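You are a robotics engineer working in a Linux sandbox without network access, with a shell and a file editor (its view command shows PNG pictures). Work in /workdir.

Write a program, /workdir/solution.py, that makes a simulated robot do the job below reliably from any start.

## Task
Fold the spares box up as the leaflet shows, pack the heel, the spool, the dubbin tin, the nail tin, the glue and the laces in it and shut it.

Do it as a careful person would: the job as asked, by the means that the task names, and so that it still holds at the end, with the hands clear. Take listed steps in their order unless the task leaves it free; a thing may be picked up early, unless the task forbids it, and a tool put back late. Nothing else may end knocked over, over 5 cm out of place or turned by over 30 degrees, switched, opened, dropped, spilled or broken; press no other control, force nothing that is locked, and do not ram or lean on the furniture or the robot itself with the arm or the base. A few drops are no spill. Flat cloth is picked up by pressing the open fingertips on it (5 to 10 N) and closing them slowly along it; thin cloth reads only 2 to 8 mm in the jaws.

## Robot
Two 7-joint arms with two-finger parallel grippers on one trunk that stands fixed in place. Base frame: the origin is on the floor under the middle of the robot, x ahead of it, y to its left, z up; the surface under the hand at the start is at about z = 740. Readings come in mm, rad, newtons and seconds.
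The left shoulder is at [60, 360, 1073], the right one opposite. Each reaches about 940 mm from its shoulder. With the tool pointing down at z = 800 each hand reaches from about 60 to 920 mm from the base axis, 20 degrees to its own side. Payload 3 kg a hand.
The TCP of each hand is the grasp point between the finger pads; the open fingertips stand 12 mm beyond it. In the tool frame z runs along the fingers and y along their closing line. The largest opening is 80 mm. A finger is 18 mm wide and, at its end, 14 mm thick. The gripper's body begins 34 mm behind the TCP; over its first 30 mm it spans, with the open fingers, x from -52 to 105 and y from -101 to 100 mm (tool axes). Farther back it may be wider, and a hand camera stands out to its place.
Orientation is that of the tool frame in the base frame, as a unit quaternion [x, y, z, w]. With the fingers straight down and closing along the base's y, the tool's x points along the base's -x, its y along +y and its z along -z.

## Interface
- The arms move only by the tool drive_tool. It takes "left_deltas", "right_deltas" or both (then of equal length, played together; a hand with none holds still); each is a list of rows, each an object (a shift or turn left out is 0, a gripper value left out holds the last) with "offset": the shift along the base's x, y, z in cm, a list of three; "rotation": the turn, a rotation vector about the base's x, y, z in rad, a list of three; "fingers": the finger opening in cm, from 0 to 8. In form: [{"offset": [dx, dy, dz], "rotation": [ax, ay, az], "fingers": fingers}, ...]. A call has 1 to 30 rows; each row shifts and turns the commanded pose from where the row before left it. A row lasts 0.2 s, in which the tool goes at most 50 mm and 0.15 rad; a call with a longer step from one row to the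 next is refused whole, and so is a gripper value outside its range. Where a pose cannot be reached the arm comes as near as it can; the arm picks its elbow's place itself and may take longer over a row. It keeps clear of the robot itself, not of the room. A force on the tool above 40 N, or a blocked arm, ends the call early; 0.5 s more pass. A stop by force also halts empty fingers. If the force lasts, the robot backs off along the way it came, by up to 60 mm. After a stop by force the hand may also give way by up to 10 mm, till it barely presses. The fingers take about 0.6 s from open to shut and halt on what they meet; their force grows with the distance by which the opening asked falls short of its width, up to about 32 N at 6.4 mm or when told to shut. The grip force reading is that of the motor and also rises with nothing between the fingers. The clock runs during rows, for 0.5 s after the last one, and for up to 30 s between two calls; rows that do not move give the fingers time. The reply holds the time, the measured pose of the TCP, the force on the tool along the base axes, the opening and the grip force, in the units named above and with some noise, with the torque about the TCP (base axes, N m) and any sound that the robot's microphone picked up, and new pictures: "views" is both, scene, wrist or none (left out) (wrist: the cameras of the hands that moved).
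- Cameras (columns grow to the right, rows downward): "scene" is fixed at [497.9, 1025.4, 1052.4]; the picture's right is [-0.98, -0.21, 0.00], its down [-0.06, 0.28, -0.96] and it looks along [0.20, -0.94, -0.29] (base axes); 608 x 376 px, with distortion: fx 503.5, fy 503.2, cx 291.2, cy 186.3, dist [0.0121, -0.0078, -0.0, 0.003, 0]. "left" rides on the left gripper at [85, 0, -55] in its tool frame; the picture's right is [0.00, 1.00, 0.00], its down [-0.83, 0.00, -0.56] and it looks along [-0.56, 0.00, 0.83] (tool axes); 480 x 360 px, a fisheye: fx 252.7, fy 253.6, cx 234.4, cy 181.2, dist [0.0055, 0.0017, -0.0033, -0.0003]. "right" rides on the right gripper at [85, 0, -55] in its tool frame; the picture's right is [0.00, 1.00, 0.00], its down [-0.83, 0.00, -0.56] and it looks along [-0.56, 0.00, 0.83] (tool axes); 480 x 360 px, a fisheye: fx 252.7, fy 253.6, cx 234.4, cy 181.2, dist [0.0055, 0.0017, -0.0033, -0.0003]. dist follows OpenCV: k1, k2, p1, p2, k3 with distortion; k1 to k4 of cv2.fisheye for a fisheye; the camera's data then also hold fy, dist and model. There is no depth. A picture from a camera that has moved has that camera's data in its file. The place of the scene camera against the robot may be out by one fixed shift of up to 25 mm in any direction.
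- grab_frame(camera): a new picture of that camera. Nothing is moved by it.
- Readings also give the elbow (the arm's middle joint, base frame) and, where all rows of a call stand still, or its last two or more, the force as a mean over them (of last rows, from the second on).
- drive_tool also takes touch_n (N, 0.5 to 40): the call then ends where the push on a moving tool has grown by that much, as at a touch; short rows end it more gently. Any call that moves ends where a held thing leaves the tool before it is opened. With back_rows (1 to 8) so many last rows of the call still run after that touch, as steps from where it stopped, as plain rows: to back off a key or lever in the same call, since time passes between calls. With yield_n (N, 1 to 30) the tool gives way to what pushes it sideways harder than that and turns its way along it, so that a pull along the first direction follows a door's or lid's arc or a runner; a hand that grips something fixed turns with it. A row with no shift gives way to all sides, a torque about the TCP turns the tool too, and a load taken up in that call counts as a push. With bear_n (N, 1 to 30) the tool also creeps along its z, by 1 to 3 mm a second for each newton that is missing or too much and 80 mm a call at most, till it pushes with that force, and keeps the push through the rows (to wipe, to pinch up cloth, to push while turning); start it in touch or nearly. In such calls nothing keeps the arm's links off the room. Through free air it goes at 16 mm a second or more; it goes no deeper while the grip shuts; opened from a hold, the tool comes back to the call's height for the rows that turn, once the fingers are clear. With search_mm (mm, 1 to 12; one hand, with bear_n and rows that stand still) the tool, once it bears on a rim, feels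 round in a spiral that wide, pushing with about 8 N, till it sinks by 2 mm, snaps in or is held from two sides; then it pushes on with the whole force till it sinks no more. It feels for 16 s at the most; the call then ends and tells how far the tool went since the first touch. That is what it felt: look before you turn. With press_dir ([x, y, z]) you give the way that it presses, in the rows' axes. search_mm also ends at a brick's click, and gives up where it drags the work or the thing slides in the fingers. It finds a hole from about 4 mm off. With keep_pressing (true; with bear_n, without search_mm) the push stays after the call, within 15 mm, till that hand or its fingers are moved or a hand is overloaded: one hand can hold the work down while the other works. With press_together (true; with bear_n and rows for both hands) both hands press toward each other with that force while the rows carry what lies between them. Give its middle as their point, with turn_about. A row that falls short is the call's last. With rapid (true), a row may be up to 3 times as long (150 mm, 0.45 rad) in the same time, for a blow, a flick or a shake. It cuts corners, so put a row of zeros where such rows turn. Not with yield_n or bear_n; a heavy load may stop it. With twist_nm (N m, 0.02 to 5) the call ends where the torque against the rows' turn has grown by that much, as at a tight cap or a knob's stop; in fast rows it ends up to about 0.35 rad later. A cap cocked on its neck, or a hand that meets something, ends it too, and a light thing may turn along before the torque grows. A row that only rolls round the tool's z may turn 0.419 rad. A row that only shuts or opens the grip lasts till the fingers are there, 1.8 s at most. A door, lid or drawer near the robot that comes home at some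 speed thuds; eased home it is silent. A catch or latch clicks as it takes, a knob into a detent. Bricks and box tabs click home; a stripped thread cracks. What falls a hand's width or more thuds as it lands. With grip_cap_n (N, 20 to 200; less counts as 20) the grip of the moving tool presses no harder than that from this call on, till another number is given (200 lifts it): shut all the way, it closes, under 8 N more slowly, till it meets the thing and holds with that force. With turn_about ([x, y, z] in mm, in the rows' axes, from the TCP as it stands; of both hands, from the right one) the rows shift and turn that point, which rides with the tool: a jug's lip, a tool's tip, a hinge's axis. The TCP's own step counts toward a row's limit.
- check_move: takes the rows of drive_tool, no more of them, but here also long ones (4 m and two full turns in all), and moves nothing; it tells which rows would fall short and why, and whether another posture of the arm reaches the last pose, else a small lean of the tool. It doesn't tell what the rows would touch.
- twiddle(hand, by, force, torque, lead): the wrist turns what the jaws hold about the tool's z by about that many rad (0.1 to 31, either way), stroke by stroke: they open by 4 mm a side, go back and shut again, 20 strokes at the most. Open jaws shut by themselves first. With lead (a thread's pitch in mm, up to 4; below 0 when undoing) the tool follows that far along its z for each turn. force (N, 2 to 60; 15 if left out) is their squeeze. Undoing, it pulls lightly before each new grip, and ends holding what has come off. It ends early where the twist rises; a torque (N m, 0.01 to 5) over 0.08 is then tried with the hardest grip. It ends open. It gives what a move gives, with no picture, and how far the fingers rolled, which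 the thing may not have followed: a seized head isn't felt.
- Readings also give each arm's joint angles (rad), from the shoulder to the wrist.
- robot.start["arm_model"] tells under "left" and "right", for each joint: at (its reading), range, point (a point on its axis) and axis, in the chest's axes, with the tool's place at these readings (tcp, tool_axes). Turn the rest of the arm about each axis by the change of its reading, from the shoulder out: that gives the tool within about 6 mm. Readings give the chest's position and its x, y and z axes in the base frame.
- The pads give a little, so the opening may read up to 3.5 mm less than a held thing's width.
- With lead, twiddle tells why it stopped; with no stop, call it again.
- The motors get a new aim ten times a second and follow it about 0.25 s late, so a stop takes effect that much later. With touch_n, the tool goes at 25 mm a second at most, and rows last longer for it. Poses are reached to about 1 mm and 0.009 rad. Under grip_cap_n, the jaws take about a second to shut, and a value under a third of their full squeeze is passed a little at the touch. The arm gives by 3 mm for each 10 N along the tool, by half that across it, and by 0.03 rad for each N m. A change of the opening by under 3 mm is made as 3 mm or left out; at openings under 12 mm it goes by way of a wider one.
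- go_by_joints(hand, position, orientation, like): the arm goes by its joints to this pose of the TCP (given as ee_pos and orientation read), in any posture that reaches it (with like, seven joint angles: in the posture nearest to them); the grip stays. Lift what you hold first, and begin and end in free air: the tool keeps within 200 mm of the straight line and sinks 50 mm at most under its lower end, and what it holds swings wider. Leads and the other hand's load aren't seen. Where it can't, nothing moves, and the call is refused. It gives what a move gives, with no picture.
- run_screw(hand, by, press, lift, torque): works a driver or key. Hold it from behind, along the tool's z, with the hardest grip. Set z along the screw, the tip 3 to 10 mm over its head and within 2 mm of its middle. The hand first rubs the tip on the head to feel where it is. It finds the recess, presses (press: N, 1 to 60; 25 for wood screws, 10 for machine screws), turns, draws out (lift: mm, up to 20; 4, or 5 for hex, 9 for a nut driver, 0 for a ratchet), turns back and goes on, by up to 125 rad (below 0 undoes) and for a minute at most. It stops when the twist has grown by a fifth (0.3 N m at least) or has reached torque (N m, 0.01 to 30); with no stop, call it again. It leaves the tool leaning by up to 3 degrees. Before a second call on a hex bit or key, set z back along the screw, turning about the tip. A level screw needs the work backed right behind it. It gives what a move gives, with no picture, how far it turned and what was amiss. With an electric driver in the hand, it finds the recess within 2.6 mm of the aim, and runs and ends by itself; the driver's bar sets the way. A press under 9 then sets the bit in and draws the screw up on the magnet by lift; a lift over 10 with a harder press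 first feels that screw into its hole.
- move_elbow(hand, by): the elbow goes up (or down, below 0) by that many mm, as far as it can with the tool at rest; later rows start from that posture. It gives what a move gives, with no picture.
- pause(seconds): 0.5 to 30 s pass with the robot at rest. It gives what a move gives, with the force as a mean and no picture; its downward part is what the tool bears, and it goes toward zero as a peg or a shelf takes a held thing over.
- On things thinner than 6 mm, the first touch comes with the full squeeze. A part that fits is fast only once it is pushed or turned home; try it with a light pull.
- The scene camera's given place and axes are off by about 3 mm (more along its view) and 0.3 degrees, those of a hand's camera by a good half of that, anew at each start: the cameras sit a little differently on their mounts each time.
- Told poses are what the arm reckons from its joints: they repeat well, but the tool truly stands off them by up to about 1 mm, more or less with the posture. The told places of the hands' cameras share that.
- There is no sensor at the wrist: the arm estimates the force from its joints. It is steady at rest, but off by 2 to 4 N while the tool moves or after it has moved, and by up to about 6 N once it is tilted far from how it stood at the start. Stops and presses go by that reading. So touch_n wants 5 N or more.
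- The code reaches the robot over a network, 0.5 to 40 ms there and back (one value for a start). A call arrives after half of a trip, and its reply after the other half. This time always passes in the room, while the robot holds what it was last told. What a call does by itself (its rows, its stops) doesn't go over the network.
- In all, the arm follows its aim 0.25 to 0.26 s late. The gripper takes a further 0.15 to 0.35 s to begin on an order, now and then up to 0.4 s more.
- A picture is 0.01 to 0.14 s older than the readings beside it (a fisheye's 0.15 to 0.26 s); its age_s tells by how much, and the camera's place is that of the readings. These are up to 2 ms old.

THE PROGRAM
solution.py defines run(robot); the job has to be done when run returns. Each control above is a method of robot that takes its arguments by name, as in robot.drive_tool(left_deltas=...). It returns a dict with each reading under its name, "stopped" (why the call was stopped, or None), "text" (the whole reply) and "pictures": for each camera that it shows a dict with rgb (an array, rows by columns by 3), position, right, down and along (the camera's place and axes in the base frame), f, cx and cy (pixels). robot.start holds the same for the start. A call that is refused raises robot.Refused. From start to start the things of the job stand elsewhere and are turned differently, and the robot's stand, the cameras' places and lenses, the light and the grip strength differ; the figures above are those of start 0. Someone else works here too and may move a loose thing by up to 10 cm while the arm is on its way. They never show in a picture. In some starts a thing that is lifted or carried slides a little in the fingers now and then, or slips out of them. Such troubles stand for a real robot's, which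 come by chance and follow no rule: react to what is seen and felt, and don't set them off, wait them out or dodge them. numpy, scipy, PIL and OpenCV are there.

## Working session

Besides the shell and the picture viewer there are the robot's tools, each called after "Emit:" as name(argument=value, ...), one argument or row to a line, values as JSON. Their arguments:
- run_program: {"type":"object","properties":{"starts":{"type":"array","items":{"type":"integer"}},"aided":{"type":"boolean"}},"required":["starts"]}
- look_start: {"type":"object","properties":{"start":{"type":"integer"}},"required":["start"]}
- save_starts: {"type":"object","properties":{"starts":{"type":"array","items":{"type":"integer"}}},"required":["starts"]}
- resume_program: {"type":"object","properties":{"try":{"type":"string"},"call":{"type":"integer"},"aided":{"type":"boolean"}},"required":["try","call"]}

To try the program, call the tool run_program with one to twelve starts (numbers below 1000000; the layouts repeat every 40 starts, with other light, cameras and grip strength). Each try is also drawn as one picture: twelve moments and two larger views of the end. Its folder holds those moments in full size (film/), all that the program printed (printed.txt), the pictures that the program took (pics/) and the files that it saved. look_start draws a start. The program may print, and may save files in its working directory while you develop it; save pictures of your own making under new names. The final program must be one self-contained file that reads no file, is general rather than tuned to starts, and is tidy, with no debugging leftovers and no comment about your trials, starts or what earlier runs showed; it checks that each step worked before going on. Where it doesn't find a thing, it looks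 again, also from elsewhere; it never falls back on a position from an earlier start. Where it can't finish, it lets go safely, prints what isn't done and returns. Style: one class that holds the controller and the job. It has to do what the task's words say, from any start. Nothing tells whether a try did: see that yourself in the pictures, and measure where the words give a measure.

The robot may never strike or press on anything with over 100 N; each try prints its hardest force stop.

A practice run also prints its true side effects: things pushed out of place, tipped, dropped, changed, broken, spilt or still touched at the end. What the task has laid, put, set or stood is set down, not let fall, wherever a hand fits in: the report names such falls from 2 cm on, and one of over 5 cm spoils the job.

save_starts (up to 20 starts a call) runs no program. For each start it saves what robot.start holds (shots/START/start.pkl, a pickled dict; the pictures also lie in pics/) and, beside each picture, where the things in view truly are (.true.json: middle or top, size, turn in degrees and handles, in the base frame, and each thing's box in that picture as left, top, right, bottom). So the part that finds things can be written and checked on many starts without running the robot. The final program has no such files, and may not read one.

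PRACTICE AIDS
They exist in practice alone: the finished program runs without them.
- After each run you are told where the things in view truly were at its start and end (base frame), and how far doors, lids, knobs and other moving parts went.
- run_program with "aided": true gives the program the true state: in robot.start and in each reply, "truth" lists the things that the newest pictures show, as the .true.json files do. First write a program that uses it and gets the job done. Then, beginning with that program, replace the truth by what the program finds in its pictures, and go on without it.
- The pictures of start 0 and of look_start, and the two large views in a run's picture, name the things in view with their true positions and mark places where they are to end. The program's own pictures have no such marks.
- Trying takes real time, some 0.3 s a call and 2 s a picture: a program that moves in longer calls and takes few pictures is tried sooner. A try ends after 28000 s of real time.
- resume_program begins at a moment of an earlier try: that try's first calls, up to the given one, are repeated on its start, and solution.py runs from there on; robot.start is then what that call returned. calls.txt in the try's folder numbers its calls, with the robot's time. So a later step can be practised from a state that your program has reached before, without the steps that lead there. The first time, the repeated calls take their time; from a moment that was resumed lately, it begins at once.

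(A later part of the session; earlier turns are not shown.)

View /tmp/a.png

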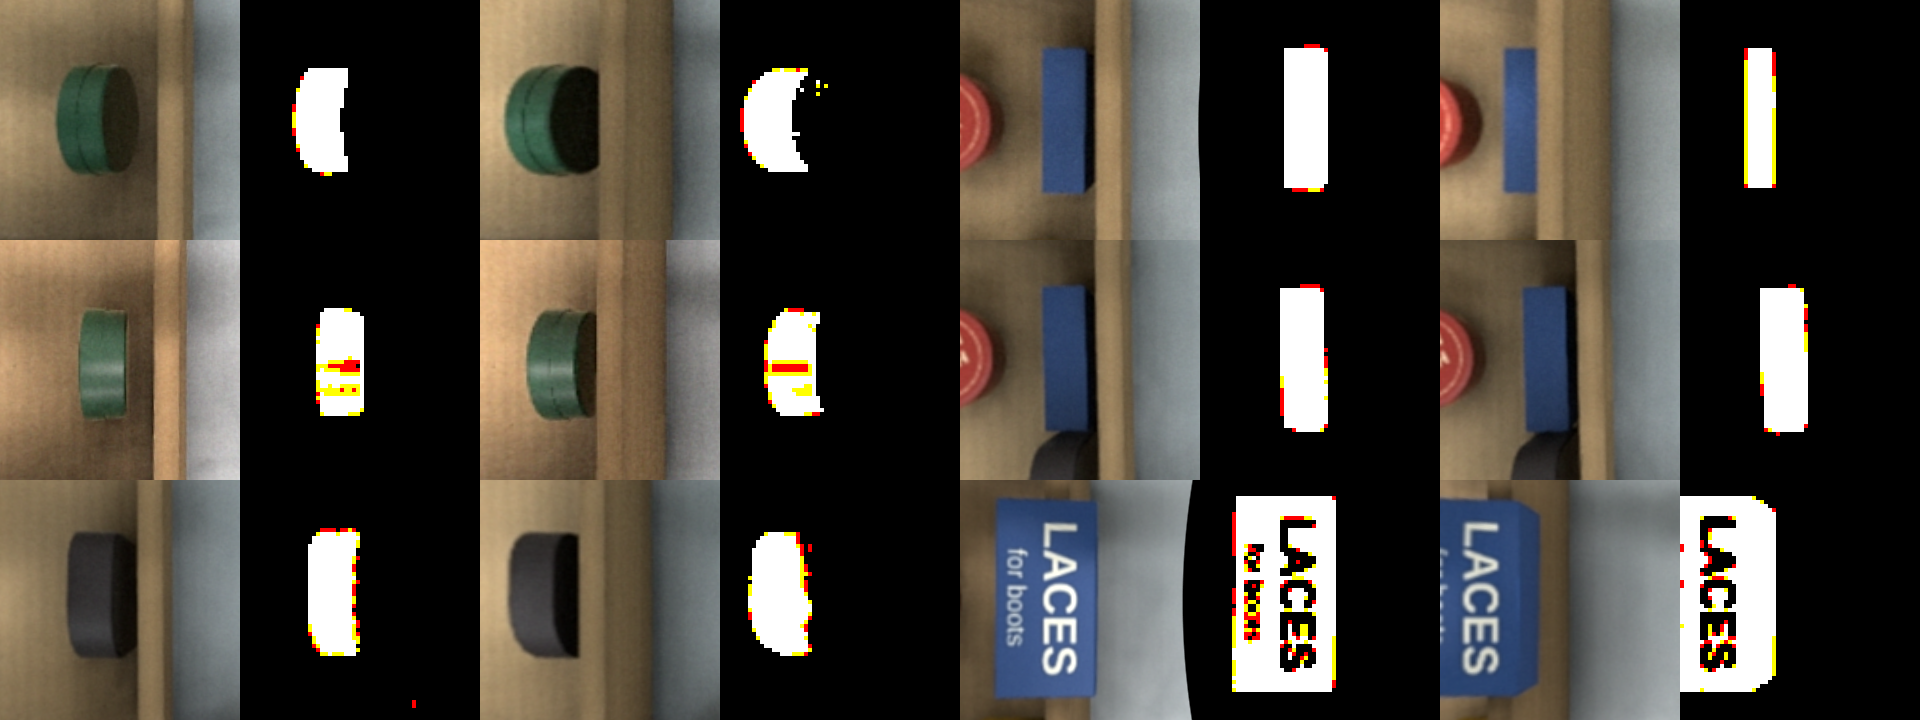

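```bash
cd /workdir && ls && cat build.sh && wc -l head.py motion.py vision.py job.py && cat head.py
```

```text
__pycache__
arm.py
build.sh
core.py
dbg.py
e1.py
e10.py
e11.py
e12.py
e13.py
e2.py
e8.py
e9.py
ed.py
head.py
job.py
jt.py
kin.py
last.sh
lay.py
lg.sh
lib.py
mk.sh
mock.py
motion.py
off.py
old
old60
old61
old63
old69
old75
pics
probe.py
rebuild.py
runs
sheet.py
shots
sm.sh
sm2.sh
sol063.py
solution.py
start0
sv.py
t1.py
t10.py
t11.py
t12.py
t13.py
t14.py
t15.py
t16.py
t17.py
t18.py
t19.py
t2.py
t20.py
t21.py
t22.py
t23.py
t3.py
t4.py
t5.py
t6.py
t7.py
t8.py
t9.py
tables.pkl
topview.py
v
v.png
v1.py
vision.py
x1.py
x2.py
x3.py
x4.py
#!/bin/sh
# build.sh [extra.py ...] : solution.py = parts (+ practice files)
cat head.py motion.py vision.py job.py "$@" > solution.py && python3 -m py_compile solution.py && wc -l solution.py
  311 head.py
  195 motion.py
  297 vision.py
  550 job.py
 1353 total
"""Folds the spares box up from its flat blank, packs the six spares and shuts the lid.

Lengths are in mm, angles in degrees. Most poses are given in the box's frame: its origin lies on the
table under the middle of the bottom, u runs away from the robot, v toward the lid and z up.
"""
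from contextlib import suppress
from itertools import product

import cv2
import numpy as np
from scipy.spatial.transform import Rotation

LEFT, RIGHT = 'left', 'right'
SIDE = {LEFT: 1, RIGHT: -1}
U, V, Z = np.eye(3)
TABLE = 740.0
CARD = 3.0
TIP = 12 * Z
FINGER = 8.5
SHOULDER = {hand: np.array([60.0, 360.0 * side, 1073.0]) for hand, side in SIDE.items()}
UNDER_SHOULDER = SHOULDER[RIGHT] * (1, 1, 0) + TABLE * Z
REACH = 785.0
WRIST, WRIST_OFFSET, WRIST_RANGE = 210.0, 88.0, (207.0, 714.0)
HAND_HULL = np.array([(x, y, -34) for x in (-20, 20) for y in range(-100, 101, 10)]
                     + [(x, y, -115) for x in (-20, 20) for y in (-101, -50, 50, 101)]
                     + [(x, y, z) for x, z in ((95, -48), (110, -77), (-52, -45), (-36, -45)) for y in (-15, 0, 15)]
                     + [(50, 0, -140), (-50, 0, -140), (0, 90, -140), (0, -50, -140)])


def vec(*parts):
    return np.array(parts, float)


def sin(angle):
    return np.sin(np.radians(angle))


def cos(angle):
    return np.cos(np.radians(angle))


def turn(axis, angle):
    return Rotation.from_rotvec(axis / np.linalg.norm(axis) * np.radians(angle)).as_matrix()


def both_halves(half):
    return half + [(-u, v) for u, v in reversed(half)]


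def blank_panels():
    """The blank as it lies flat: for each panel its parent, a point of its crease, the way it points, its outline."""
    tabs = [(105.5, -197.3), (78, -197.3), (75, -200.3), (45, -200.3), (42, -197.3)]
    panels = {
        'bottom': (None, (0, 0), None, both_halves([(111.5, 86.5), (111.5, -86.5)])),
        'front wall': ('bottom', (0, -86.5), -V, both_halves([(111, -86.5), (111, -139.5)])),
        'wall top': ('front wall', (0, -139.5), -V, both_halves([(109, -139.5), (109, -146.5)])),
        'inner wall': ('wall top', (0, -146.5), -V, both_halves([(108, -146.5)] + tabs)),
        'back wall': ('bottom', (0, 86.5), V, both_halves([(111, 86.5), (111, 139.5)])),
        'lid': ('back wall', (0, 139.5), V, both_halves([(107, 139.5), (107, 303)])),
        'flap': ('lid', (0, 303), V, both_halves([(101.5, 303), (90.5, 347.6)])),
    }
    wing = [(107, 145), (121, 151), (133, 163), (144, 178), (151.5, 197), (151.5, 279.5), (107, 296)]
    ear = [(114.5, 83.3), (162.2, 83.3), (162.2, 123), (152.5, 143), (114.5, 143)]
    side = [(111.5, -84), (164.2, -84), (164.2, 84), (111.5, 84)]
    for name, su in (('near', -1), ('far', 1)):
        panels[f'{name} wing'] = ('lid', (su * 107, 0), su * U, [(su * u, v) for u, v in wing])
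        panels[f'{name} side'] = ('bottom', (su * 111.5, 0), su * U, [(su * u, v) for u, v in side])
        for end, sv in (('front', -1), ('back', 1)):
            panels[f'{name} {end} ear'] = (f'{name} side', (0, sv * 83.3), sv * V, [(su * u, sv * v) for u, v in ear])
    return panels


def rim(outline, spacing=9.0):
    """Points along an outline, its corners among them, and the outward normal at each (zero at a corner)."""
    corners = np.array(outline, float)
    following = np.roll(corners, -1, axis=0)
    winding = np.sign(np.sum(corners[:, 0] * following[:, 1] - corners[:, 1] * following[:, 0]))
    points, normals = [], []
    for a, b in zip(corners, following):
        length = np.linalg.norm(b - a)
        count = int(np.ceil(length / spacing))
        for i in range(count):
            points.append([*(a + (b - a) * i / count), 0])
            normals.append(np.cross([*(b - a), 0], Z) * winding / length * (i > 0))
    return np.array(points), np.array(normals)


PANELS = blank_panels()
RIMS = {name: rim(panel[3]) for name, panel in PANELS.items()}
RIM_ENDS = np.cumsum([len(points) for points, _ in RIMS.values()])[:-1]


def folded(shape):
    """The rims of the folded blank in the base frame: the under face, the upper face and the outward normals."""
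    placing, under, upper, normals = {}, [], [], []
    for name, (parent, crease, out, _) in PANELS.items():
        if parent is None:
            axes, origin = turn(Z, shape['yaw']), vec(shape['x'], shape['y'], TABLE)
        else:
            axes, origin = placing[parent]
            hinge, bend = vec(*crease, CARD / 2), turn(vec(out[1], -out[0], 0), shape[name])
            axes, origin = axes @ bend, origin + axes @ (hinge - bend @ hinge)
        placing[name] = axes, origin
        under.append(origin + RIMS[name][0] @ axes.T)
        upper.append(under[-1] + CARD * axes[:, 2])
        normals.append(RIMS[name][1] @ axes.T)
    return np.vstack(under), np.vstack(upper), np.vstack(normals)


def project(picture, points, mount):
    """Pixels of base-frame points in a hand camera's fisheye picture; mount is the camera's shift and turn."""
    axes = np.array([picture['right'], picture['down'], picture['along']])
    seen = ((points - picture['position']) @ axes.T - mount[:3]) @ Rotation.from_rotvec(np.radians(mount[3:])).as_matrix()
    radius = np.hypot(seen[..., 0], seen[..., 1]) + 1e-9
    angle = np.arctan2(radius, seen[..., 2])
    scale = angle * np.polyval([*picture['dist'][::-1], 1], np.minimum(angle ** 2, 2)) / radius
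    return seen[..., :2] * scale[..., None] * (picture['f'], picture['fy']) + (picture['cx'], picture['cy'])


def fill(size, polygons):
    mask = np.zeros(size, np.uint8)
    for polygon in polygons:
        cv2.fillPoly(mask, [np.round(polygon * 8).astype(np.int32)], 1, shift=3)
    return mask > 0


def distance_from(mask):
    """For each cell of the table's map, how far the nearest cell of a mask is."""
    return np.minimum(cv2.distanceTransform((~mask).astype(np.uint8), cv2.DIST_L2, 5), 500) * CELL


def gaps_to(outlines):
    """For each cell of the table's map, how far outside all outlines it is; below zero inside one."""
    mask = fill(MAP.shape[:2], map(cell_of, outlines))
    return distance_from(mask) - distance_from(~mask)


def cell_of(points):
    """Where points lie in the table's map, as column and row."""
    return (points[..., 1::-1] - MAP[0, 0, 1::-1]) / CELL


def sample(image, pixels):
    pixels = pixels.astype(np.float32)
    return cv2.remap(image.astype(np.float32), pixels[..., 0], pixels[..., 1], cv2.INTER_LINEAR)


def descend(cost, start, steps, halvings):
    """Pattern search over the entries of start that steps names; gives the least cost and where it is."""
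    best, least = dict(start), cost(start)
    for level in range(halvings + 1):
        improved = True
        while improved:
            improved = False
            for key, step in steps.items():
                for sign in (1, -1):
                    while True:
                        trial = {**best, key: best[key] + sign * step / 2 ** level}
                        value = cost(trial)
                        if value >= least:
                            break
                        best, least, improved = trial, value, True
    return least, best


CREASES = [name for name in PANELS if name != 'bottom']
TRAY = {'front wall': 90, 'wall top': 88, 'inner wall': 91, 'near side': 89, 'far side': 89,
        'near front ear': 90, 'far front ear': 90, 'near back ear': 93, 'far back ear': 93}
SPRUNG = {'front wall': 47, 'wall top': 45, 'inner wall': 54, 'near side': 58, 'far side': 58}
CELL = 2.0
MAP = np.dstack([*np.meshgrid(np.arange(240, 1100, CELL), np.arange(-600, 760, CELL), indexing='ij'), np.full((430, 680), TABLE)])


def round_outline(diameter):
    return [(diameter / 2 * cos(angle), diameter / 2 * sin(angle)) for angle in range(0, 360, 20)]


# For each spare, in the order of packing: its outline, the heights between which its colour shows, and its place in the box.
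CARTON = [(15, 30), (-15, 30), (-15, -30), (15, -30)]
HEEL = [(26.5, 25), (-7, 25), (-17, 21.5), (-24, 14), (-26.5, 5), (-26.5, -5), (-24, -14), (-17, -21.5), (-7, -25), (26.5, -25)]
SPARES = {
    'heel': (HEEL, (0, 16), (-18, 54)),
    'spool': (round_outline(36), (22, 22), (48, 52)),
    'dubbin tin': (round_outline(47), (0, 17), (-44, -3)),
    'nail tin': (round_outline(47), (0, 17), (44, -3)),
    'glue': (CARTON, (0, 18), (-44, -49)),
    'laces': (CARTON, (0, 18), (44, -49)),
}
THREAD = round_outline(31), (2.5, 19.5)


def half_size(name):
    return np.max(SPARES[name][0], axis=0)


def coloured_part(name, upended):
    """The corners of what shows of a spare that lies flat, or that has tumbled about its y onto its edge."""
    outline, heights = THREAD if upended and name == 'spool' else SPARES[name][:2]
    corners = np.array([(x, y, z) for x, y in outline for z in heights], float)
    return corners[:, ::-1] + (-np.mean(heights), 0, half_size(name)[0]) if upended else corners


def footprint(name, place, yaw):
    return place + rim(SPARES[name][0])[0] @ turn(Z, yaw).T


def is_round(name):
    return len(SPARES[name][0]) > len(HEEL)


def grip_height(name, upended=False):
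    return half_size(name)[0] + 6 if upended else SPARES[name][1][1] / 2 + 11.5


def fingertips(width):
    """The outlines, in the tool's frame, of the fingertips that stand open around a spare."""
    return [TIP + rim([(x, sign * (width / 2 + y)) for x, y in ((-9, 8), (9, 8), (9, 21), (-9, 21))])[0] for sign in (1, -1)]


def hand_room(obstacles, places, axes, width):
    """For each place, the least gap between the obstacles and the right hand that stands open there around a spare."""
    knuckles = [(x, sign * (width / 2 + 34), -24) for x in (-10, 10) for sign in (1, -1)]
    points = np.vstack([*fingertips(width), knuckles, HAND_HULL]) @ axes.T
    heights = points[:, 2] + places[0, 2] - TABLE
    gaps = [sample(gaps, cell_of(places[:, None] + (points - slope * heights[:, None] * U)[heights < top]).clip(0)).min(axis=1)
            for gaps, top, slope in obstacles]
    return np.minimum(np.min(gaps, axis=0), 5 * heights.min())


def hand_range(places, axes):
    """For each place, by how much the right arm's wrist is inside the range that it covers with ease."""
    distance = np.linalg.norm((places - WRIST * axes[:, 2] - UNDER_SHOULDER)[:, :2], axis=1)
    return np.minimum(distance - 320, REACH + 5 - distance)


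def posture(yaw, lean=0, toward=U):
    """Fingers down. At yaw 0 the jaws close along v and the camera faces the robot; the hand's top leans toward."""
    return turn(np.cross(Z, toward), lean) @ turn(Z, yaw) @ np.diag([-1.0, 1.0, -1.0])


def within_reach(hand, place, axes):
    """The tool's axes at a base-frame place, leant as little as it takes for the arm to get there."""
    for lean in sorted(range(-20, 21), key=abs):
        leant = turn(np.cross(Z, place - SHOULDER[hand]), lean) @ axes
        x, y, z = (place - SHOULDER[hand]) @ leant
        if WRIST_RANGE[0] < np.hypot(z - WRIST, np.hypot(x, y) - WRIST_OFFSET) < WRIST_RANGE[1]:
            return leant
    return axes


def at(point, axes, part=TIP):
    """The tool's pose that puts a part of the hand at a point."""
    return point - axes @ part, axes


def arc(crease, out, angle, radius, under=0.0):
    """A point of a panel that pointed along out and is folded up by angle, so far under its middle plane."""
    return crease + (out * cos(angle) + Z * sin(angle)) * radius + (out * sin(angle) - Z * cos(angle)) * under


def pad(point, out, opening):
    """The pose with the outer pad's lower edge at a point, tilted just enough for that edge to bite."""
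    return at(point, posture(0, 4.2, out), TIP + posture(0).T @ out * opening / 2)


def flank(point, out, yaw, lean):
    """The pose with the inner flank of the shut fingertips at a point, the hand leaning out."""
    return at(point, posture(yaw, lean, out), TIP - posture(yaw).T @ out * FINGER)


def wedge(crease, out, length, yaw, angle, lean, reach):
    """The pose in which the fingers' flank carries a panel at an angle, their tips reaching so far past its edge."""
    if angle + lean >= 90:
        return flank(arc(crease, out, angle, length - reach, CARD / 2), out, yaw, lean)
    return flank(arc(crease, out, angle, length, CARD / 2) - (out * sin(lean) + Z * cos(lean)) * reach, out, yaw, lean)


def shifted(pose, shift):
    return pose[0] + shift, pose[1]


EAR, WALL, LID, TUCK = 59.7, 53.0, 163.5, 44.5
BACK_CREASE = vec(0, 86.5, 1.5)
LID_CREASE = BACK_CREASE + WALL * Z


def under_lid(back, lid, lean, reach):
    """The left hand's pose that carries the lid's end while the back wall and the lid are folded by these angles."""
    return wedge(arc(BACK_CREASE, V, back, WALL), V, LID, -90, back + lid, lean, reach)


def on_lid(gape, radius, yaw, lean, opening=0):
    """The left hand's pose and opening with a fingertip on the lid, which gapes by that angle."""
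    axes = posture(yaw, lean, V)
    across = (-opening / 2 - 11, -opening / 2) if yaw == 0 else (-11, 11)
    corners = [axes @ vec(x, y, TIP[2]) for x in (-FINGER, FINGER) for y in across]
    lowest = min(corners, key=lambda corner: corner @ (V * sin(gape) + Z * cos(gape)))
    return (arc(LID_CREASE, V, 180 - gape, radius, CARD / 2) - lowest) * (0, 1, 1), axes, opening


def astride(gape, play=1.0):
    """As on_lid, with the other finger behind the back wall, so that the box can't be pushed away."""
    poses = [on_lid(gape, 60, 0, np.interp(gape, (0, 28), (28, 42)), opening) for opening in np.arange(30, 80.1, 0.5)]
    return min(poses, key=lambda pose: abs((pose[0] + pose[1] @ (TIP + V * pose[2] / 2))[1] - 88 - play))


def on_flap(gape, angle, radius=30):
    """The right hand's pose with its fingertips on the flap's outside."""
    return flank(arc(arc(LID_CREASE, V, 180 - gape, LID), V, 180 - gape + angle, radius, CARD / 2), -V, 90, 25)
```

```bash
cd /workdir && cat motion.py
```

```text
class BoxPacker:
    def __init__(self, robot):
        self.robot = robot
        self.reading = robot.start
        self.origin, self.axes = TABLE * Z, np.eye(3)
        self.aim = {hand: self.measured(hand) for hand in SIDE}
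        self.pressing = set()
        self.pinches = {}
        self.clicks = 0
        self.grey = {}
        self.mount = {hand: np.zeros(6) for hand in SIDE}
        self.shape = None
        self.settled = set()
        self.places = {}
        self.fallen, self.upended = set(), set()
        self.holding = None
        self.table_edge = self.leaflet = self.clutter = None

    # Moving

    def measured(self, hand):
        return np.array(self.reading[f'{hand}_ee_pos']), Rotation.from_quat(self.reading[f'{hand}_orientation']).as_matrix()

    def to_base(self, pose):
        return self.origin + self.axes @ pose[0], self.axes @ pose[1]

    def to_box(self, pose):
        return self.axes.T @ (pose[0] - self.origin), self.axes.T @ pose[1]

    def pose(self, hand):
        return self.to_box(self.aim[hand])

    def force(self, hand):
        return self.axes.T @ self.reading[f'{hand}_ft_force']

    def opening(self, hand):
        return self.reading[f'{hand}_width']

    def missed(self, hand):
        """By how much the hand is off its aim, beyond what the arm gives under its load."""
        (place, axes), (aimed, aimed_axes) = self.measured(hand), self.aim[hand]
        off = np.linalg.norm(place - aimed) + 80 * Rotation.from_matrix(axes @ aimed_axes.T).magnitude()
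        return off - 0.7 * np.linalg.norm(self.force(hand))

    def cut_up(self, stations, pace, swing):
        """Cuts the way through stations into rows. Either gives each hand a base-frame place, axes and an opening or None."""
        rows, last = [], dict(self.aim)
        for station in stations:
            legs = {hand: (place - last[hand][0], Rotation.from_matrix(within_reach(hand, place, axes) @ last[hand][1].T).as_rotvec(), jaws)
                    for hand, (place, axes, jaws) in station.items()}
            count = max(1, *(int(np.ceil(max(np.linalg.norm(shift) / pace, np.linalg.norm(spin) / swing)))
                             for shift, spin, _ in legs.values()))
            rows += [{hand: (last[hand][0] + shift * share, Rotation.from_rotvec(spin * share).as_matrix() @ last[hand][1], jaws)
                      for hand, (shift, spin, jaws) in legs.items()} for share in np.arange(1, count + 1) / count]
            last = rows[-1]
        return rows

    def drive(self, ways, pace=45.0, swing=0.14, jaws=None, rest=0, **options):
        """Takes each hand through its poses, at pace mm and swing rad a row. Tells whether a touch ended the move."""
        stations = [{hand: (*self.to_base(pose), (*pose, jaws)[2]) for hand, pose in zip(ways, poses)} for poses in zip(*ways.values())]
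        rows = self.cut_up(stations, pace, swing)
        still = all(np.allclose(rows[-1][hand][0], self.aim[hand][0]) for hand in ways)
        rows += rows[-1:] * rest
        while rows:
            deltas = {f'{hand}_deltas': [] for hand in ways}
            for row in rows[:30]:
                for hand, (place, axes, opening) in row.items():
                    delta = {'offset': list((place - self.aim[hand][0]) / 10),
                             'rotation': list(Rotation.from_matrix(axes @ self.aim[hand][1].T).as_rotvec())}
                    if opening is not None:
                        delta['fingers'] = opening / 10
                    deltas[f'{hand}_deltas'].append(delta)
                    self.aim[hand] = place, axes
            self.reading = self.robot.drive_tool(**deltas, **options)
            self.clicks += (self.reading.get('heard') or '').count('click')
            stop = self.reading['stopped']
            missed = {hand: self.missed(hand) for hand in set(ways) - self.pressing if not still}
            self.aim.update({hand: self.measured(hand) for hand in ways if stop or 'bear_n' in options or missed.get(hand, 0) > 4})
            if not stop:
                if max(missed.values(), default=0) > 14:
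                    raise RuntimeError(f'the {max(missed, key=missed.get)} hand fell short of its pose')
                rows = rows[30:]
            elif 'touch_n' in options and 'the force on the tool' in stop:
                return True
            elif 'left the tool' in stop and self.holding:
                raise RuntimeError(self.note_slip())
            elif 'left the tool' in stop and not set(self.pinches) & set(ways):
                rows = self.cut_up(rows[int(stop.split('row ')[1].split()[0]):], pace, swing)
            else:
                raise RuntimeError(stop)
        return False

    def note_slip(self):
        """Takes the held spare to have fallen under the hand, and says so."""
        name, self.holding = self.holding[0], None
        self.places[name] = self.measured(RIGHT)[0] * (1, 1, 0) + TABLE * Z, 0
        self.fallen.add(name)
        return f'the {name} slipped out'

    def move(self, hand, *poses, **options):
        return self.drive({hand: poses}, **options)

    def shift(self, hand, shift, **options):
        return self.move(hand, shifted(self.pose(hand), shift), **options)

    def stay(self, hand, rows, **options):
        self.shift(hand, 0, rest=rows, **options)

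    def travel(self, goals, height=130.0, **options):
        """Takes hands up, across and down to their goals. A lone hand crosses in its own lane, clear of the other."""
        for hand in self.pressing & set(goals):
            self.release(hand)
        ways = {}
        for hand, (place, axes) in goals.items():
            start, start_axes = self.pose(hand)
            top, side = max(height, place[2]), SIDE[hand]
            yaws = [(np.degrees(np.arctan2(-each[1, 0], -each[0, 0])) + 180 + 45 * side) % 360 - 180 - 45 * side
                    for each in (start_axes, axes)]
            if abs(yaws[1] - yaws[0]) > 120:
                halfway = posture(np.mean(yaws))
            else:
                halfway = Rotation.from_matrix([start_axes, axes]).mean().as_matrix()
            begin, end = vec(*start[:2], max(top, start[2])), vec(*place[:2], top)
            corners = [begin.copy(), end.copy()]
            if len(goals) == 1 and np.linalg.norm((place - start)[:2]) > 70 and abs(place[0] - start[0]) > 40:
                lane = side * self.pose(LEFT if hand == RIGHT else RIGHT)[0][1] + 260
                for corner in corners:
                    corner[1] = side * max(lane, side * corner[1])
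            way = [(begin, start_axes, None), (corners[0], start_axes), (sum(corners) / 2, halfway), (corners[1], axes), (end, axes), (place, axes)]
            ways[hand] = way
        moving = [i for i in range(6) if i in (2, 3, 5) or any(
            np.linalg.norm(way[i][0] - (way[i - 1] if i else self.pose(hand))[0]) > 1 for hand, way in ways.items())]
        self.drive({hand: [way[i] for i in moving] for hand, way in ways.items()}, **options)

    def press(self, hand, newtons):
        """Bears straight down and keeps the push up while the other hand works."""
        self.stay(hand, 3, bear_n=newtons, keep_pressing=True, press_dir=[0, 0, -1])
        self.pressing.add(hand)

    def release(self, hand, way=30 * Z):
        self.shift(hand, way, rest=1)
        self.aim[hand] = self.measured(hand)
        self.pressing.discard(hand)

    def pinch(self, hand, pose):
        """Grips an upright panel from above, and notes where so that it can be put back."""
        self.travel({hand: pose}, jaws=34)
        self.stay(hand, 3, jaws=0, grip_cap_n=200)
        self.pinches[hand] = pose
        if self.opening(hand) < 1.5:
            raise RuntimeError('the card is not between the fingers')

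    def let_go(self, hand):
        self.stay(hand, 3, jaws=34)
        del self.pinches[hand]
        self.shift(hand, 85 * Z)

    def untwist(self, hand):
        """Brings an elbow that has crept round back over its arm, the hand staying where it is."""
        angles = self.reading[f'{hand}_joint angles']
        if abs(angles[2]) > 0.45:
            like = [angles[0] + angles[2], 0, 0, angles[3], 0, angles[5], angles[6]]
            with suppress(self.robot.Refused):
                self.reading = self.robot.go_by_joints(hand=hand, position=self.reading[f'{hand}_ee_pos'],
                                                       orientation=self.reading[f'{hand}_orientation'], like=like)
                self.aim[hand] = self.measured(hand)

    def back_off(self, hand):
        """Eases the fingers, draws them back along themselves and lifts the hand to its own side."""
        with suppress(RuntimeError):
            if hand in self.pressing:
                self.release(hand)
            self.stay(hand, 3, jaws=min(self.opening(hand) + 10, 80))
            self.shift(hand, -self.pose(hand)[1][:, 2] * 60, pace=12)
        with suppress(RuntimeError):
            self.shift(hand, V * SIDE[hand] * 40 + Z * max(150 - self.pose(hand)[0][2], 0))

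    def withdraw(self):
        """Puts back what is held, and draws both hands out from under any panel and up."""
        if self.holding and self.opening(RIGHT) > 12:
            with suppress(RuntimeError):
                self.travel({RIGHT: shifted(self.holding[1], 30 * Z)}, height=95, pace=30)
                self.move(RIGHT, shifted(self.holding[1], -2 * Z), pace=4, touch_n=6)
        self.holding = None
        for hand in sorted(SIDE, key=lambda each: each in self.pressing or each in self.pinches):
            if hand in self.pinches:
                if self.opening(hand) > 1.5:
                    with suppress(RuntimeError):
                        self.move(hand, self.pinches[hand], pace=6, swing=0.03)
                with suppress(RuntimeError):
                    self.let_go(hand)
            if self.pose(hand)[0][2] < 125:
                self.back_off(hand)
        self.pressing.clear()
```

```bash
cd /workdir && cat vision.py
```

```text
    # Seeing

    def develop(self, hand, reply):
        """A hand camera's picture with its colours taken against the table's grey and the hand itself masked out."""
        picture = dict(reply['pictures'][hand], hand=hand)
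        rgb = cv2.GaussianBlur(picture['rgb'].astype(np.float32), (0, 0), 0.8) + 6
        red, green, blue = np.log(rgb).transpose(2, 0, 1)
        hue = np.dstack([red - blue, green - (red + blue) / 2])
        axes = np.array([picture['right'], picture['down'], picture['along']])
        rows, columns = np.indices(red.shape)
        clear = np.hypot((columns - picture['cx']) / picture['f'], (rows - picture['cy']) / picture['fy']) < 1.0
        half = self.reading[f'{hand}_width'] / 2
        fingers = [[(x, sign * (half + y), z) for x in (-13, 13) for y, z in ((-2, 14), (14, 14), (30, -22), (30, -36), (-2, -36))]
                   for sign in (1, -1)]
        body = [(22, y, -31) for y in range(-110, 111, 10)] + [(22, y, -80) for y in range(110, -111, -10)]
        view = np.array([[0, 1, 0], [-0.83, 0, -0.56], [-0.56, 0, 0.83]])
        parts = [project(picture, picture['position'] + (np.array(part) - (85, 0, -55)) @ view.T @ axes, np.zeros(6))
                 for part in (*fingers, body)]
        clear &= ~fill(red.shape, [cv2.convexHull(part.astype(np.float32))[:, 0] for part in parts[:2]] + parts[2:])
        if hand not in self.grey:
            grey = vec(-0.1, 0.02)
            for reach in (0.2, 0.16, 0.12, 0.08, 0.08):
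                grey = np.median(hue[clear & (np.linalg.norm(hue - grey, axis=2) < reach)], axis=0)
            self.grey[hand] = grey
        warm, tint = (hue - self.grey[hand]).transpose(2, 0, 1)
        picture.update(clear=clear, warm=warm, tint=tint, light=(red + green + blue) / 3,
                       brown=rgb[..., 0] - rgb[..., 2] * np.exp(self.grey[hand][0]),
                       card=(warm > 0.28) & (warm < 1.0) & (np.abs(tint - 0.08 * warm) < 0.1))
        return picture

    def pixels(self, picture, points):
        return project(picture, points, self.mount[picture['hand']])

    def mismatch(self, pictures, shape):
        """The share by which the folded blank's silhouette and the card in the pictures differ."""
        under, upper, _ = folded(shape)
        wrong = seen = 0
        for picture in pictures:
            card, clear = picture['card'][::2, ::2], picture['clear'][::2, ::2]
            drawn = fill(card.shape, np.split(self.pixels(picture, (under + upper) / 2) / 2, RIM_ENDS))
            wrong += np.count_nonzero((drawn ^ card) & clear)
            seen += np.count_nonzero(card & clear)
        return wrong / max(seen, 1)

    def outline_matches(self, picture, shape, reach):
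        """Pairs the silhouette's points with the card's edge nearby: point numbers, normals and pixels found."""
        under, upper, normals = folded(shape)
        low, high = self.pixels(picture, under), self.pixels(picture, upper)
        drawn = fill(picture['card'].shape, np.split(low, RIM_ENDS) + np.split(high, RIM_ENDS))
        along = np.vstack([np.roll(part, -1, axis=0) - part for part in np.split(high, RIM_ENDS)])
        across = along[:, ::-1] * (1, -1) / (np.linalg.norm(along, axis=1, keepdims=True) + 1e-9)
        across *= np.sign(np.sum(across * (self.pixels(picture, upper + normals) - high), axis=1, keepdims=True))
        on_top = np.sum((high - low) * across, axis=1) > 0
        steps = np.arange(-reach - 2, reach + 2.1, 0.5)
        lines = np.where(on_top[:, None], high, low)[:, None] + steps[:, None] * across[:, None]
        brown, card = sample(picture['brown'], lines), sample(picture['card'], lines)
        drop = (brown[:, 2:-6] - brown[:, 6:-2]) * (card[:, :-8] > 0.5) * (card[:, 8:] < 0.5)
        weight = np.maximum(drop - 0.6 * drop.max(axis=1, keepdims=True), 0)
        offset = weight @ steps[4:-4] / (weight.sum(axis=1) + 1e-9)
        good = (normals.any(axis=1) & (drop.max(axis=1) > 6) & (sample(picture['clear'], lines).min(axis=1) > 0.9)
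                & (sample(drawn, lines)[:, steps >= 2.5].max(axis=1) < 0.5))
        found = lines[:, len(steps) // 2] + offset[:, None] * across
        return np.flatnonzero(good) + len(under) * on_top[good], across[good], found[good]

    def refine(self, pictures, shape, creases, calibrate=False):
        """Least squares on the silhouette's edges for the box's place, the named creases and the cameras' mounts."""
        keys = ['x', 'y', 'yaw', *creases]
        first = np.concatenate([[shape[key] for key in keys], self.mount[LEFT], self.mount[RIGHT]])
        spread = np.concatenate([[20, 20, 5], [8] * len(creases), 2 * ([3, 3, 4, 0.4, 0.4, 0.4] if calibrate else [1e-3] * 6)])
        count = len(first) if calibrate else len(keys)

        def unpack(values):
            return {**shape, **dict(zip(keys, values))}, {LEFT: values[-12:-6], RIGHT: values[-6:]}

        def misses(values, matches):
            trial, mount = unpack(values)
            points = np.vstack(folded(trial)[:2])
            return np.concatenate([np.sum((project(picture, points[index], mount[picture['hand']]) - found) * across, axis=1)
                                   for picture, (index, across, found) in zip(pictures, matches)])

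        values = first.copy()
        for reach in (9, 9, 6, 4, 3, 3) if calibrate else (6, 4, 3, 3):
            matches = [self.outline_matches(picture, unpack(values)[0], reach) for picture in pictures]
            miss = misses(values, matches)
            slope = np.array([misses(values + 0.05 * step, matches) - miss for step in np.eye(len(values))[:count]]).T / 0.05
            weighted = slope.T / (1 + (4 * miss / reach) ** 2) / 4
            firmness = spread[:count] ** -2.0
            values[:count] -= np.linalg.solve(weighted @ slope + np.diag(firmness), weighted @ miss + firmness * (values - first)[:count])
            self.mount = unpack(values.copy())[1]
        return unpack(values)[0], misses(values, matches)

    def top_view(self, picture, image):
        """An image laid out on the table's map."""
        return sample(image, self.pixels(picture, MAP))

    def first_guess(self, pictures):
        """The flat blank's rough place, from the largest patch of card on the table."""
        card = sum(self.top_view(picture, picture['card'] & picture['clear']) for picture in pictures) > 0.5
        count, labels, stats, _ = cv2.connectedComponentsWithStats(card.astype(np.uint8))
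        if count < 2:
            return None
        middle = MAP[labels == 1 + np.argmax(stats[1:, cv2.CC_STAT_AREA])].mean(axis=0)
        guesses = [dict(dict.fromkeys(CREASES, 0.0), x=middle[0] + 55 * sin(yaw), y=middle[1] - 55 * cos(yaw), yaw=yaw)
                   for yaw in range(-160, 181, 20)]
        guesses.sort(key=lambda guess: self.mismatch(pictures, guess))
        fits = [descend(lambda shape: self.mismatch(pictures, shape), guess, {'x': 16, 'y': 16, 'yaw': 6}, 3) for guess in guesses[:3]]
        return min(fits, key=lambda fit: fit[0])[1]

    def photograph(self, views, jaws=0):
        """Takes the hands to their views, each a base-frame place and a yaw, and a picture from each."""
        goals = {hand: self.to_box((vec(x, y, TABLE + z), posture(yaw))) for hand, (x, y, z, yaw) in views.items()}
        self.travel(goals, jaws=jaws, rest=2)
        for hand in views:
            self.untwist(hand)
        return [self.develop(hand, self.robot.grab_frame(camera=hand)) for hand in views]

    def photograph_box(self, shape, aside=0):
        x = np.clip(shape['x'], 480, 600) + aside
        behind, height = (300, 270) if shape['inner wall'] > 70 else (240, 230)
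        return self.photograph({LEFT: (x, shape['y'] + behind, height, -90), RIGHT: (x, shape['y'] - 200, 230, 90)},
                               jaws=80 * (shape['lid'] > 70))

    def adopt(self, shape, misses):
        """Takes a fitted shape as the box's, if enough of its outline was found where it should be."""
        if len(misses) < 90 or np.median(np.abs(misses)) > 0.8:
            return False
        self.shape, self.origin, self.axes = shape, vec(shape['x'], shape['y'], TABLE), turn(Z, shape['yaw'])
        return True

    def locate(self, expected, *others):
        """Finds the box's place and its creases' angles. The last step should have made expected, or else one of others."""
        hoped = {**self.shape, **expected}
        creases = [name for name in CREASES if name in expected or abs(self.shape[name]) > 4 and name not in self.settled]
        steps = {'x': 4, 'y': 4, 'yaw': 2, **dict.fromkeys(creases, 8)}
        for aside in (0, -60, 60):
            pictures = self.photograph_box(hoped, aside)
            fits = []
            for guess in (hoped, self.shape, *({**self.shape, **other} for other in others)):
                def cost(shape):
                    strain = sum(abs(shape[name] - guess[name]) + 20 * max(-4 - shape[name], 0) for name in creases)
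                    return self.mismatch(pictures, shape) + 1e-4 * strain
                fits.append(descend(cost, descend(cost, guess, {'x': 16, 'y': 16, 'yaw': 6}, 1)[1], steps, 2))
            shape, misses = self.refine(pictures, min(fits, key=lambda fit: fit[0])[1], creases)
            if self.adopt(shape, misses):
                return pictures
            hoped = {**hoped, 'x': shape['x'], 'y': shape['y'], 'yaw': shape['yaw']}
        raise RuntimeError("the box can't be made out")

    def survey(self):
        """Finds the blank, the table's edge, the leaflet and the spares, and calibrates both cameras on the blank."""
        first = [self.develop(hand, self.robot.start) for hand in SIDE]
        pictures = first
        for aside in (0, -60, 60):
            guess = self.first_guess(pictures)
            x, y = (min(guess['x'], 600), guess['y']) if guess else (550, 200)
            wide = self.photograph({LEFT: (x - 40 + aside, y + 60, 260, 0), RIGHT: (560 + aside, -300, 300, 90)}, jaws=80)
            pictures = wide
            guess = self.first_guess(wide)
            if guess:
                pictures = wide + self.photograph_box(guess, aside)
                if self.adopt(*self.refine(pictures, guess, [], calibrate=True)):
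                    break
        else:
            raise RuntimeError("the blank can't be found")
        self.map_table(*wide)
        for name in SPARES:
            self.spot(name, [wide[1], pictures[3], first[1], wide[0]])
        self.map_clutter(wide[1])

    def level_view(self, picture):
        """A picture's channels laid out on the table's map, with the local medians of light and warmth."""
        if 'level' not in picture:
            view = {key: self.top_view(picture, picture[key]) for key in ('light', 'warm', 'tint')}
            seen = view['seen'] = self.top_view(picture, picture['clear']) > 0.9
            for key in ('light', 'warm'):
                middle = np.median(view[key][seen])
                coarse = np.clip(np.where(seen, view[key] - middle, 0) * 80 + 128, 0, 255).astype(np.uint8)
                view[f'usual {key}'] = (cv2.medianBlur(coarse, 61) - 128.0) / 80 + middle
            picture['level'] = view
        return picture['level']

    def map_table(self, left, right):
        """The table's front edge and the ground that the leaflet stands on."""
        view = self.level_view(right)
        strip = (MAP[0, :, 1] > -420) & (MAP[0, :, 1] < -120)
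        step = sum(np.median(np.abs(view[key][4:, strip] - view[key][:-4, strip]), axis=1) for key in ('light', 'warm'))
        step *= (MAP[2:-2, 0, 0] < self.shape['x'] - 100) & (view['seen'][2:-2, strip].mean(axis=1) > 0.6)
        self.table_edge = MAP[np.flatnonzero(step > np.clip(0.5 * step.max(), 0.06, 0.12)).max(initial=0), 0, 0]

        evidence = []
        for view in map(self.level_view, (left, right)):
            rise = cv2.filter2D(view['light'], -1, np.sign(np.arange(-6.0, 7))[:, None] / 6)
            plain = cv2.erode((view['seen'] & (view['warm'] < 0.28)).astype(np.uint8), np.ones((9, 1)))
            evidence.append(np.where(plain, np.clip(rise, 0, 0.4) - 0.06, np.nan))
        evidence = np.nan_to_num(np.fmax(*evidence))
        behind = (MAP[..., 0] > self.shape['x'] + 150) & (np.abs(MAP[..., 1] - self.shape['y']) < 150)
        fits = []
        for yaw in range(-20, 21, 2):
            end = 105 * vec(cos(yaw), -sin(yaw))
            line = cv2.line(np.zeros((211, 211)), *(tuple(int(round(105 + sign * part)) for part in end) for sign in (1, -1)), 1)
            score = np.where(behind, cv2.filter2D(evidence, -1, line), 0)
            fits.append((score.max(), yaw, MAP.reshape(-1, 3)[score.argmax()]))
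        _, yaw, middle = max(fits, key=lambda fit: fit[0])
        self.leaflet = (middle[:2] + np.array([(0, 215), (0, -215), (300, -215), (300, 215)]) @ turn(Z, yaw)[:2, :2].T).astype(np.float32)

    def map_clutter(self, picture):
        """Marks what isn't free table, the spares apart: other things, the next table and what can't be seen."""
        view = self.level_view(picture)
        odd = (np.abs(view['light'] - view['usual light']) > 0.2) | (np.abs(view['warm'] - view['usual warm']) > 0.12)
        for place, _ in self.places.values():
            odd &= np.linalg.norm(MAP - place, axis=2) > 55
        off_table = (view['usual warm'] < -0.17) | (MAP[..., 0] < self.table_edge)
        self.clutter = odd | ~view['seen'] | (distance_from(off_table) < 12)

    def likeness(self, name, upended, view):
        """How strongly each cell of a level view shows a spare's colour; about 1 at the spare's rim."""
        warm, tint, contrast = view['warm'], view['tint'], view['light'] - view['usual light']
        ruddy = cv2.blur(0.08 * warm - tint, (3, 3))
        if name == 'spool' and upended:
            return view['seen'] * ruddy / 0.065 * (warm > 0.4) * (cv2.dilate(ruddy, np.ones((9, 9))) < 0.23)
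        return view['seen'] * {
            'heel': np.minimum(ruddy / 0.026, -contrast / 0.1) * (np.abs(warm - 0.15) < 0.2) * (cv2.dilate(ruddy, np.ones((9, 9))) < 0.13),
            'glue': np.minimum(warm / 0.7, tint / 0.2),
            'laces': -warm / 0.3,
            'dubbin tin': tint / 0.13 * (warm < 0.35),
            'nail tin': -tint / 0.12 * (warm > 0.3),
            'spool': contrast / 0.2 * (np.abs(warm - 0.1) < 0.2) * (np.abs(tint) < 0.08),
        }[name]

    def fit_spare(self, name, upended, picture, cells):
        """Fits a spare's silhouette to a patch of the map: the share that differs, its place and its yaw."""
        body = coloured_part(name, upended)
        camera = picture['position'] + self.mount[picture['hand']][:3] @ [picture['right'], picture['down'], picture['along']]
        above, corner = camera[2] - TABLE, cells.mean(axis=0) - 60
        patch = fill((120, 120), [cv2.convexHull((cells - corner).astype(np.float32))[:, 0]])
        valid = sample(self.level_view(picture)['seen'], (np.dstack(np.indices((120, 120))) + corner[::-1] - MAP[0, 0, 1::-1]) / CELL) > 0.5

        def differ(fit):
            points = body[:, :2] @ turn(Z, fit['yaw'])[:2, :2].T + (fit['x'], fit['y']) - camera[:2]
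            points = points * above / (above - body[:, 2:]) + camera[:2] - corner
            drawn = fill(patch.shape, [cv2.convexHull(points.astype(np.float32))[:, 0]])
            return (np.count_nonzero((drawn ^ patch) & valid) + 0.2 * np.count_nonzero(drawn & ~valid)) / np.count_nonzero(drawn | patch)

        x, y = camera[:2] + (corner + 60 - camera[:2]) * (1 - body[:, 2].mean() / above)
        guesses = sorted(({'x': x, 'y': y, 'yaw': yaw} for yaw in range(0, 360, 15)), key=differ)
        share, fit = min((descend(differ, guess, {'x': 2, 'y': 2, 'yaw': 8}, 2) for guess in guesses[:4 if name == 'heel' else 1]),
                         key=lambda fit: fit[0])
        return share, vec(fit['x'], fit['y'], TABLE), fit['yaw']

    def find(self, name, upended, picture):
        """The patch of a spare's colour on the work table that has its shape best, as fit_spare gives it."""
        view = self.level_view(picture)
        likeness = self.likeness(name, upended, view)
        area = cv2.contourArea(np.array(SPARES[name][0], np.float32)) / CELL ** 2
        fits = [(1.0, None, 0.0)]
        for level in (0.7, 1.0, 1.3):
            mask = cv2.morphologyEx((likeness > level).astype(np.uint8), cv2.MORPH_CLOSE, np.ones((5, 5)))
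            _, labels, stats, _ = cv2.connectedComponentsWithStats(mask)
            for label in np.flatnonzero((stats[:, cv2.CC_STAT_AREA] > 0.4 * area) & (stats[:, cv2.CC_STAT_AREA] < 2.5 * area)):
                patch = labels == label
                middle = MAP[patch].mean(axis=0)
                on_table = middle[0] > self.table_edge and np.median(view['usual warm'][patch]) > -0.17
                if on_table and cv2.pointPolygonTest(self.leaflet, tuple(middle[:2]), False) < 0:
                    fits.append(self.fit_spare(name, upended, picture, MAP[patch][:, :2]))
        return min(fits, key=lambda fit: fit[0])

    def spot(self, name, pictures):
        """Notes where and how the pictures show a spare, and tells whether they do. One that fell may stand on edge."""
        fits = [(*self.find(name, upended, picture), upended) for upended in {False, name in self.fallen} for picture in pictures]
        share, place, yaw, upended = min(fits, key=lambda fit: fit[0] + 0.02 * fit[3])
        if share < 0.2:
            self.places[name] = place, yaw
            (self.upended.add if upended else self.upended.discard)(name)
        return share < 0.2

    def view_of(self, place, height):
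        """The right hand's view of a place, drawn in to where the arm reaches."""
        offset = place - UNDER_SHOULDER
        x, y, _ = UNDER_SHOULDER + offset * min(1, (REACH - 30) / np.linalg.norm(offset))
        return {RIGHT: (min(x, self.leaflet[:, 0].min() - 70), y, height, 90)}

    def sight(self, name):
        """Finds a spare from close above. Where it isn't any more, the right hand searches the table."""
        lookouts = [vec(x, y, TABLE) for y in (-250, -50, -400) for x in (self.table_edge + 100, self.table_edge + 320)]
        for _ in range(len(lookouts) + 4):
            if name in self.places:
                before = self.places.pop(name)[0]
                u, v, _ = self.to_box((before, self.axes))[0]
                # From further ahead the camera sees behind the tray's front wall.
                views = [self.view_of(before + ahead * V, 130) for ahead in ((45, 0) if self.in_tray(u, v) and v < -20 else (0, 70))]
                if any(self.spot(name, self.photograph(view, jaws=80)) for view in views):
                    if np.linalg.norm(self.places[name][0] - before) < (10 if name in self.fallen else 30):
                        return
            elif lookouts:
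                self.spot(name, self.photograph(self.view_of(lookouts.pop(0), 280), jaws=80))
        raise RuntimeError(f"the {name} can't be found")
```

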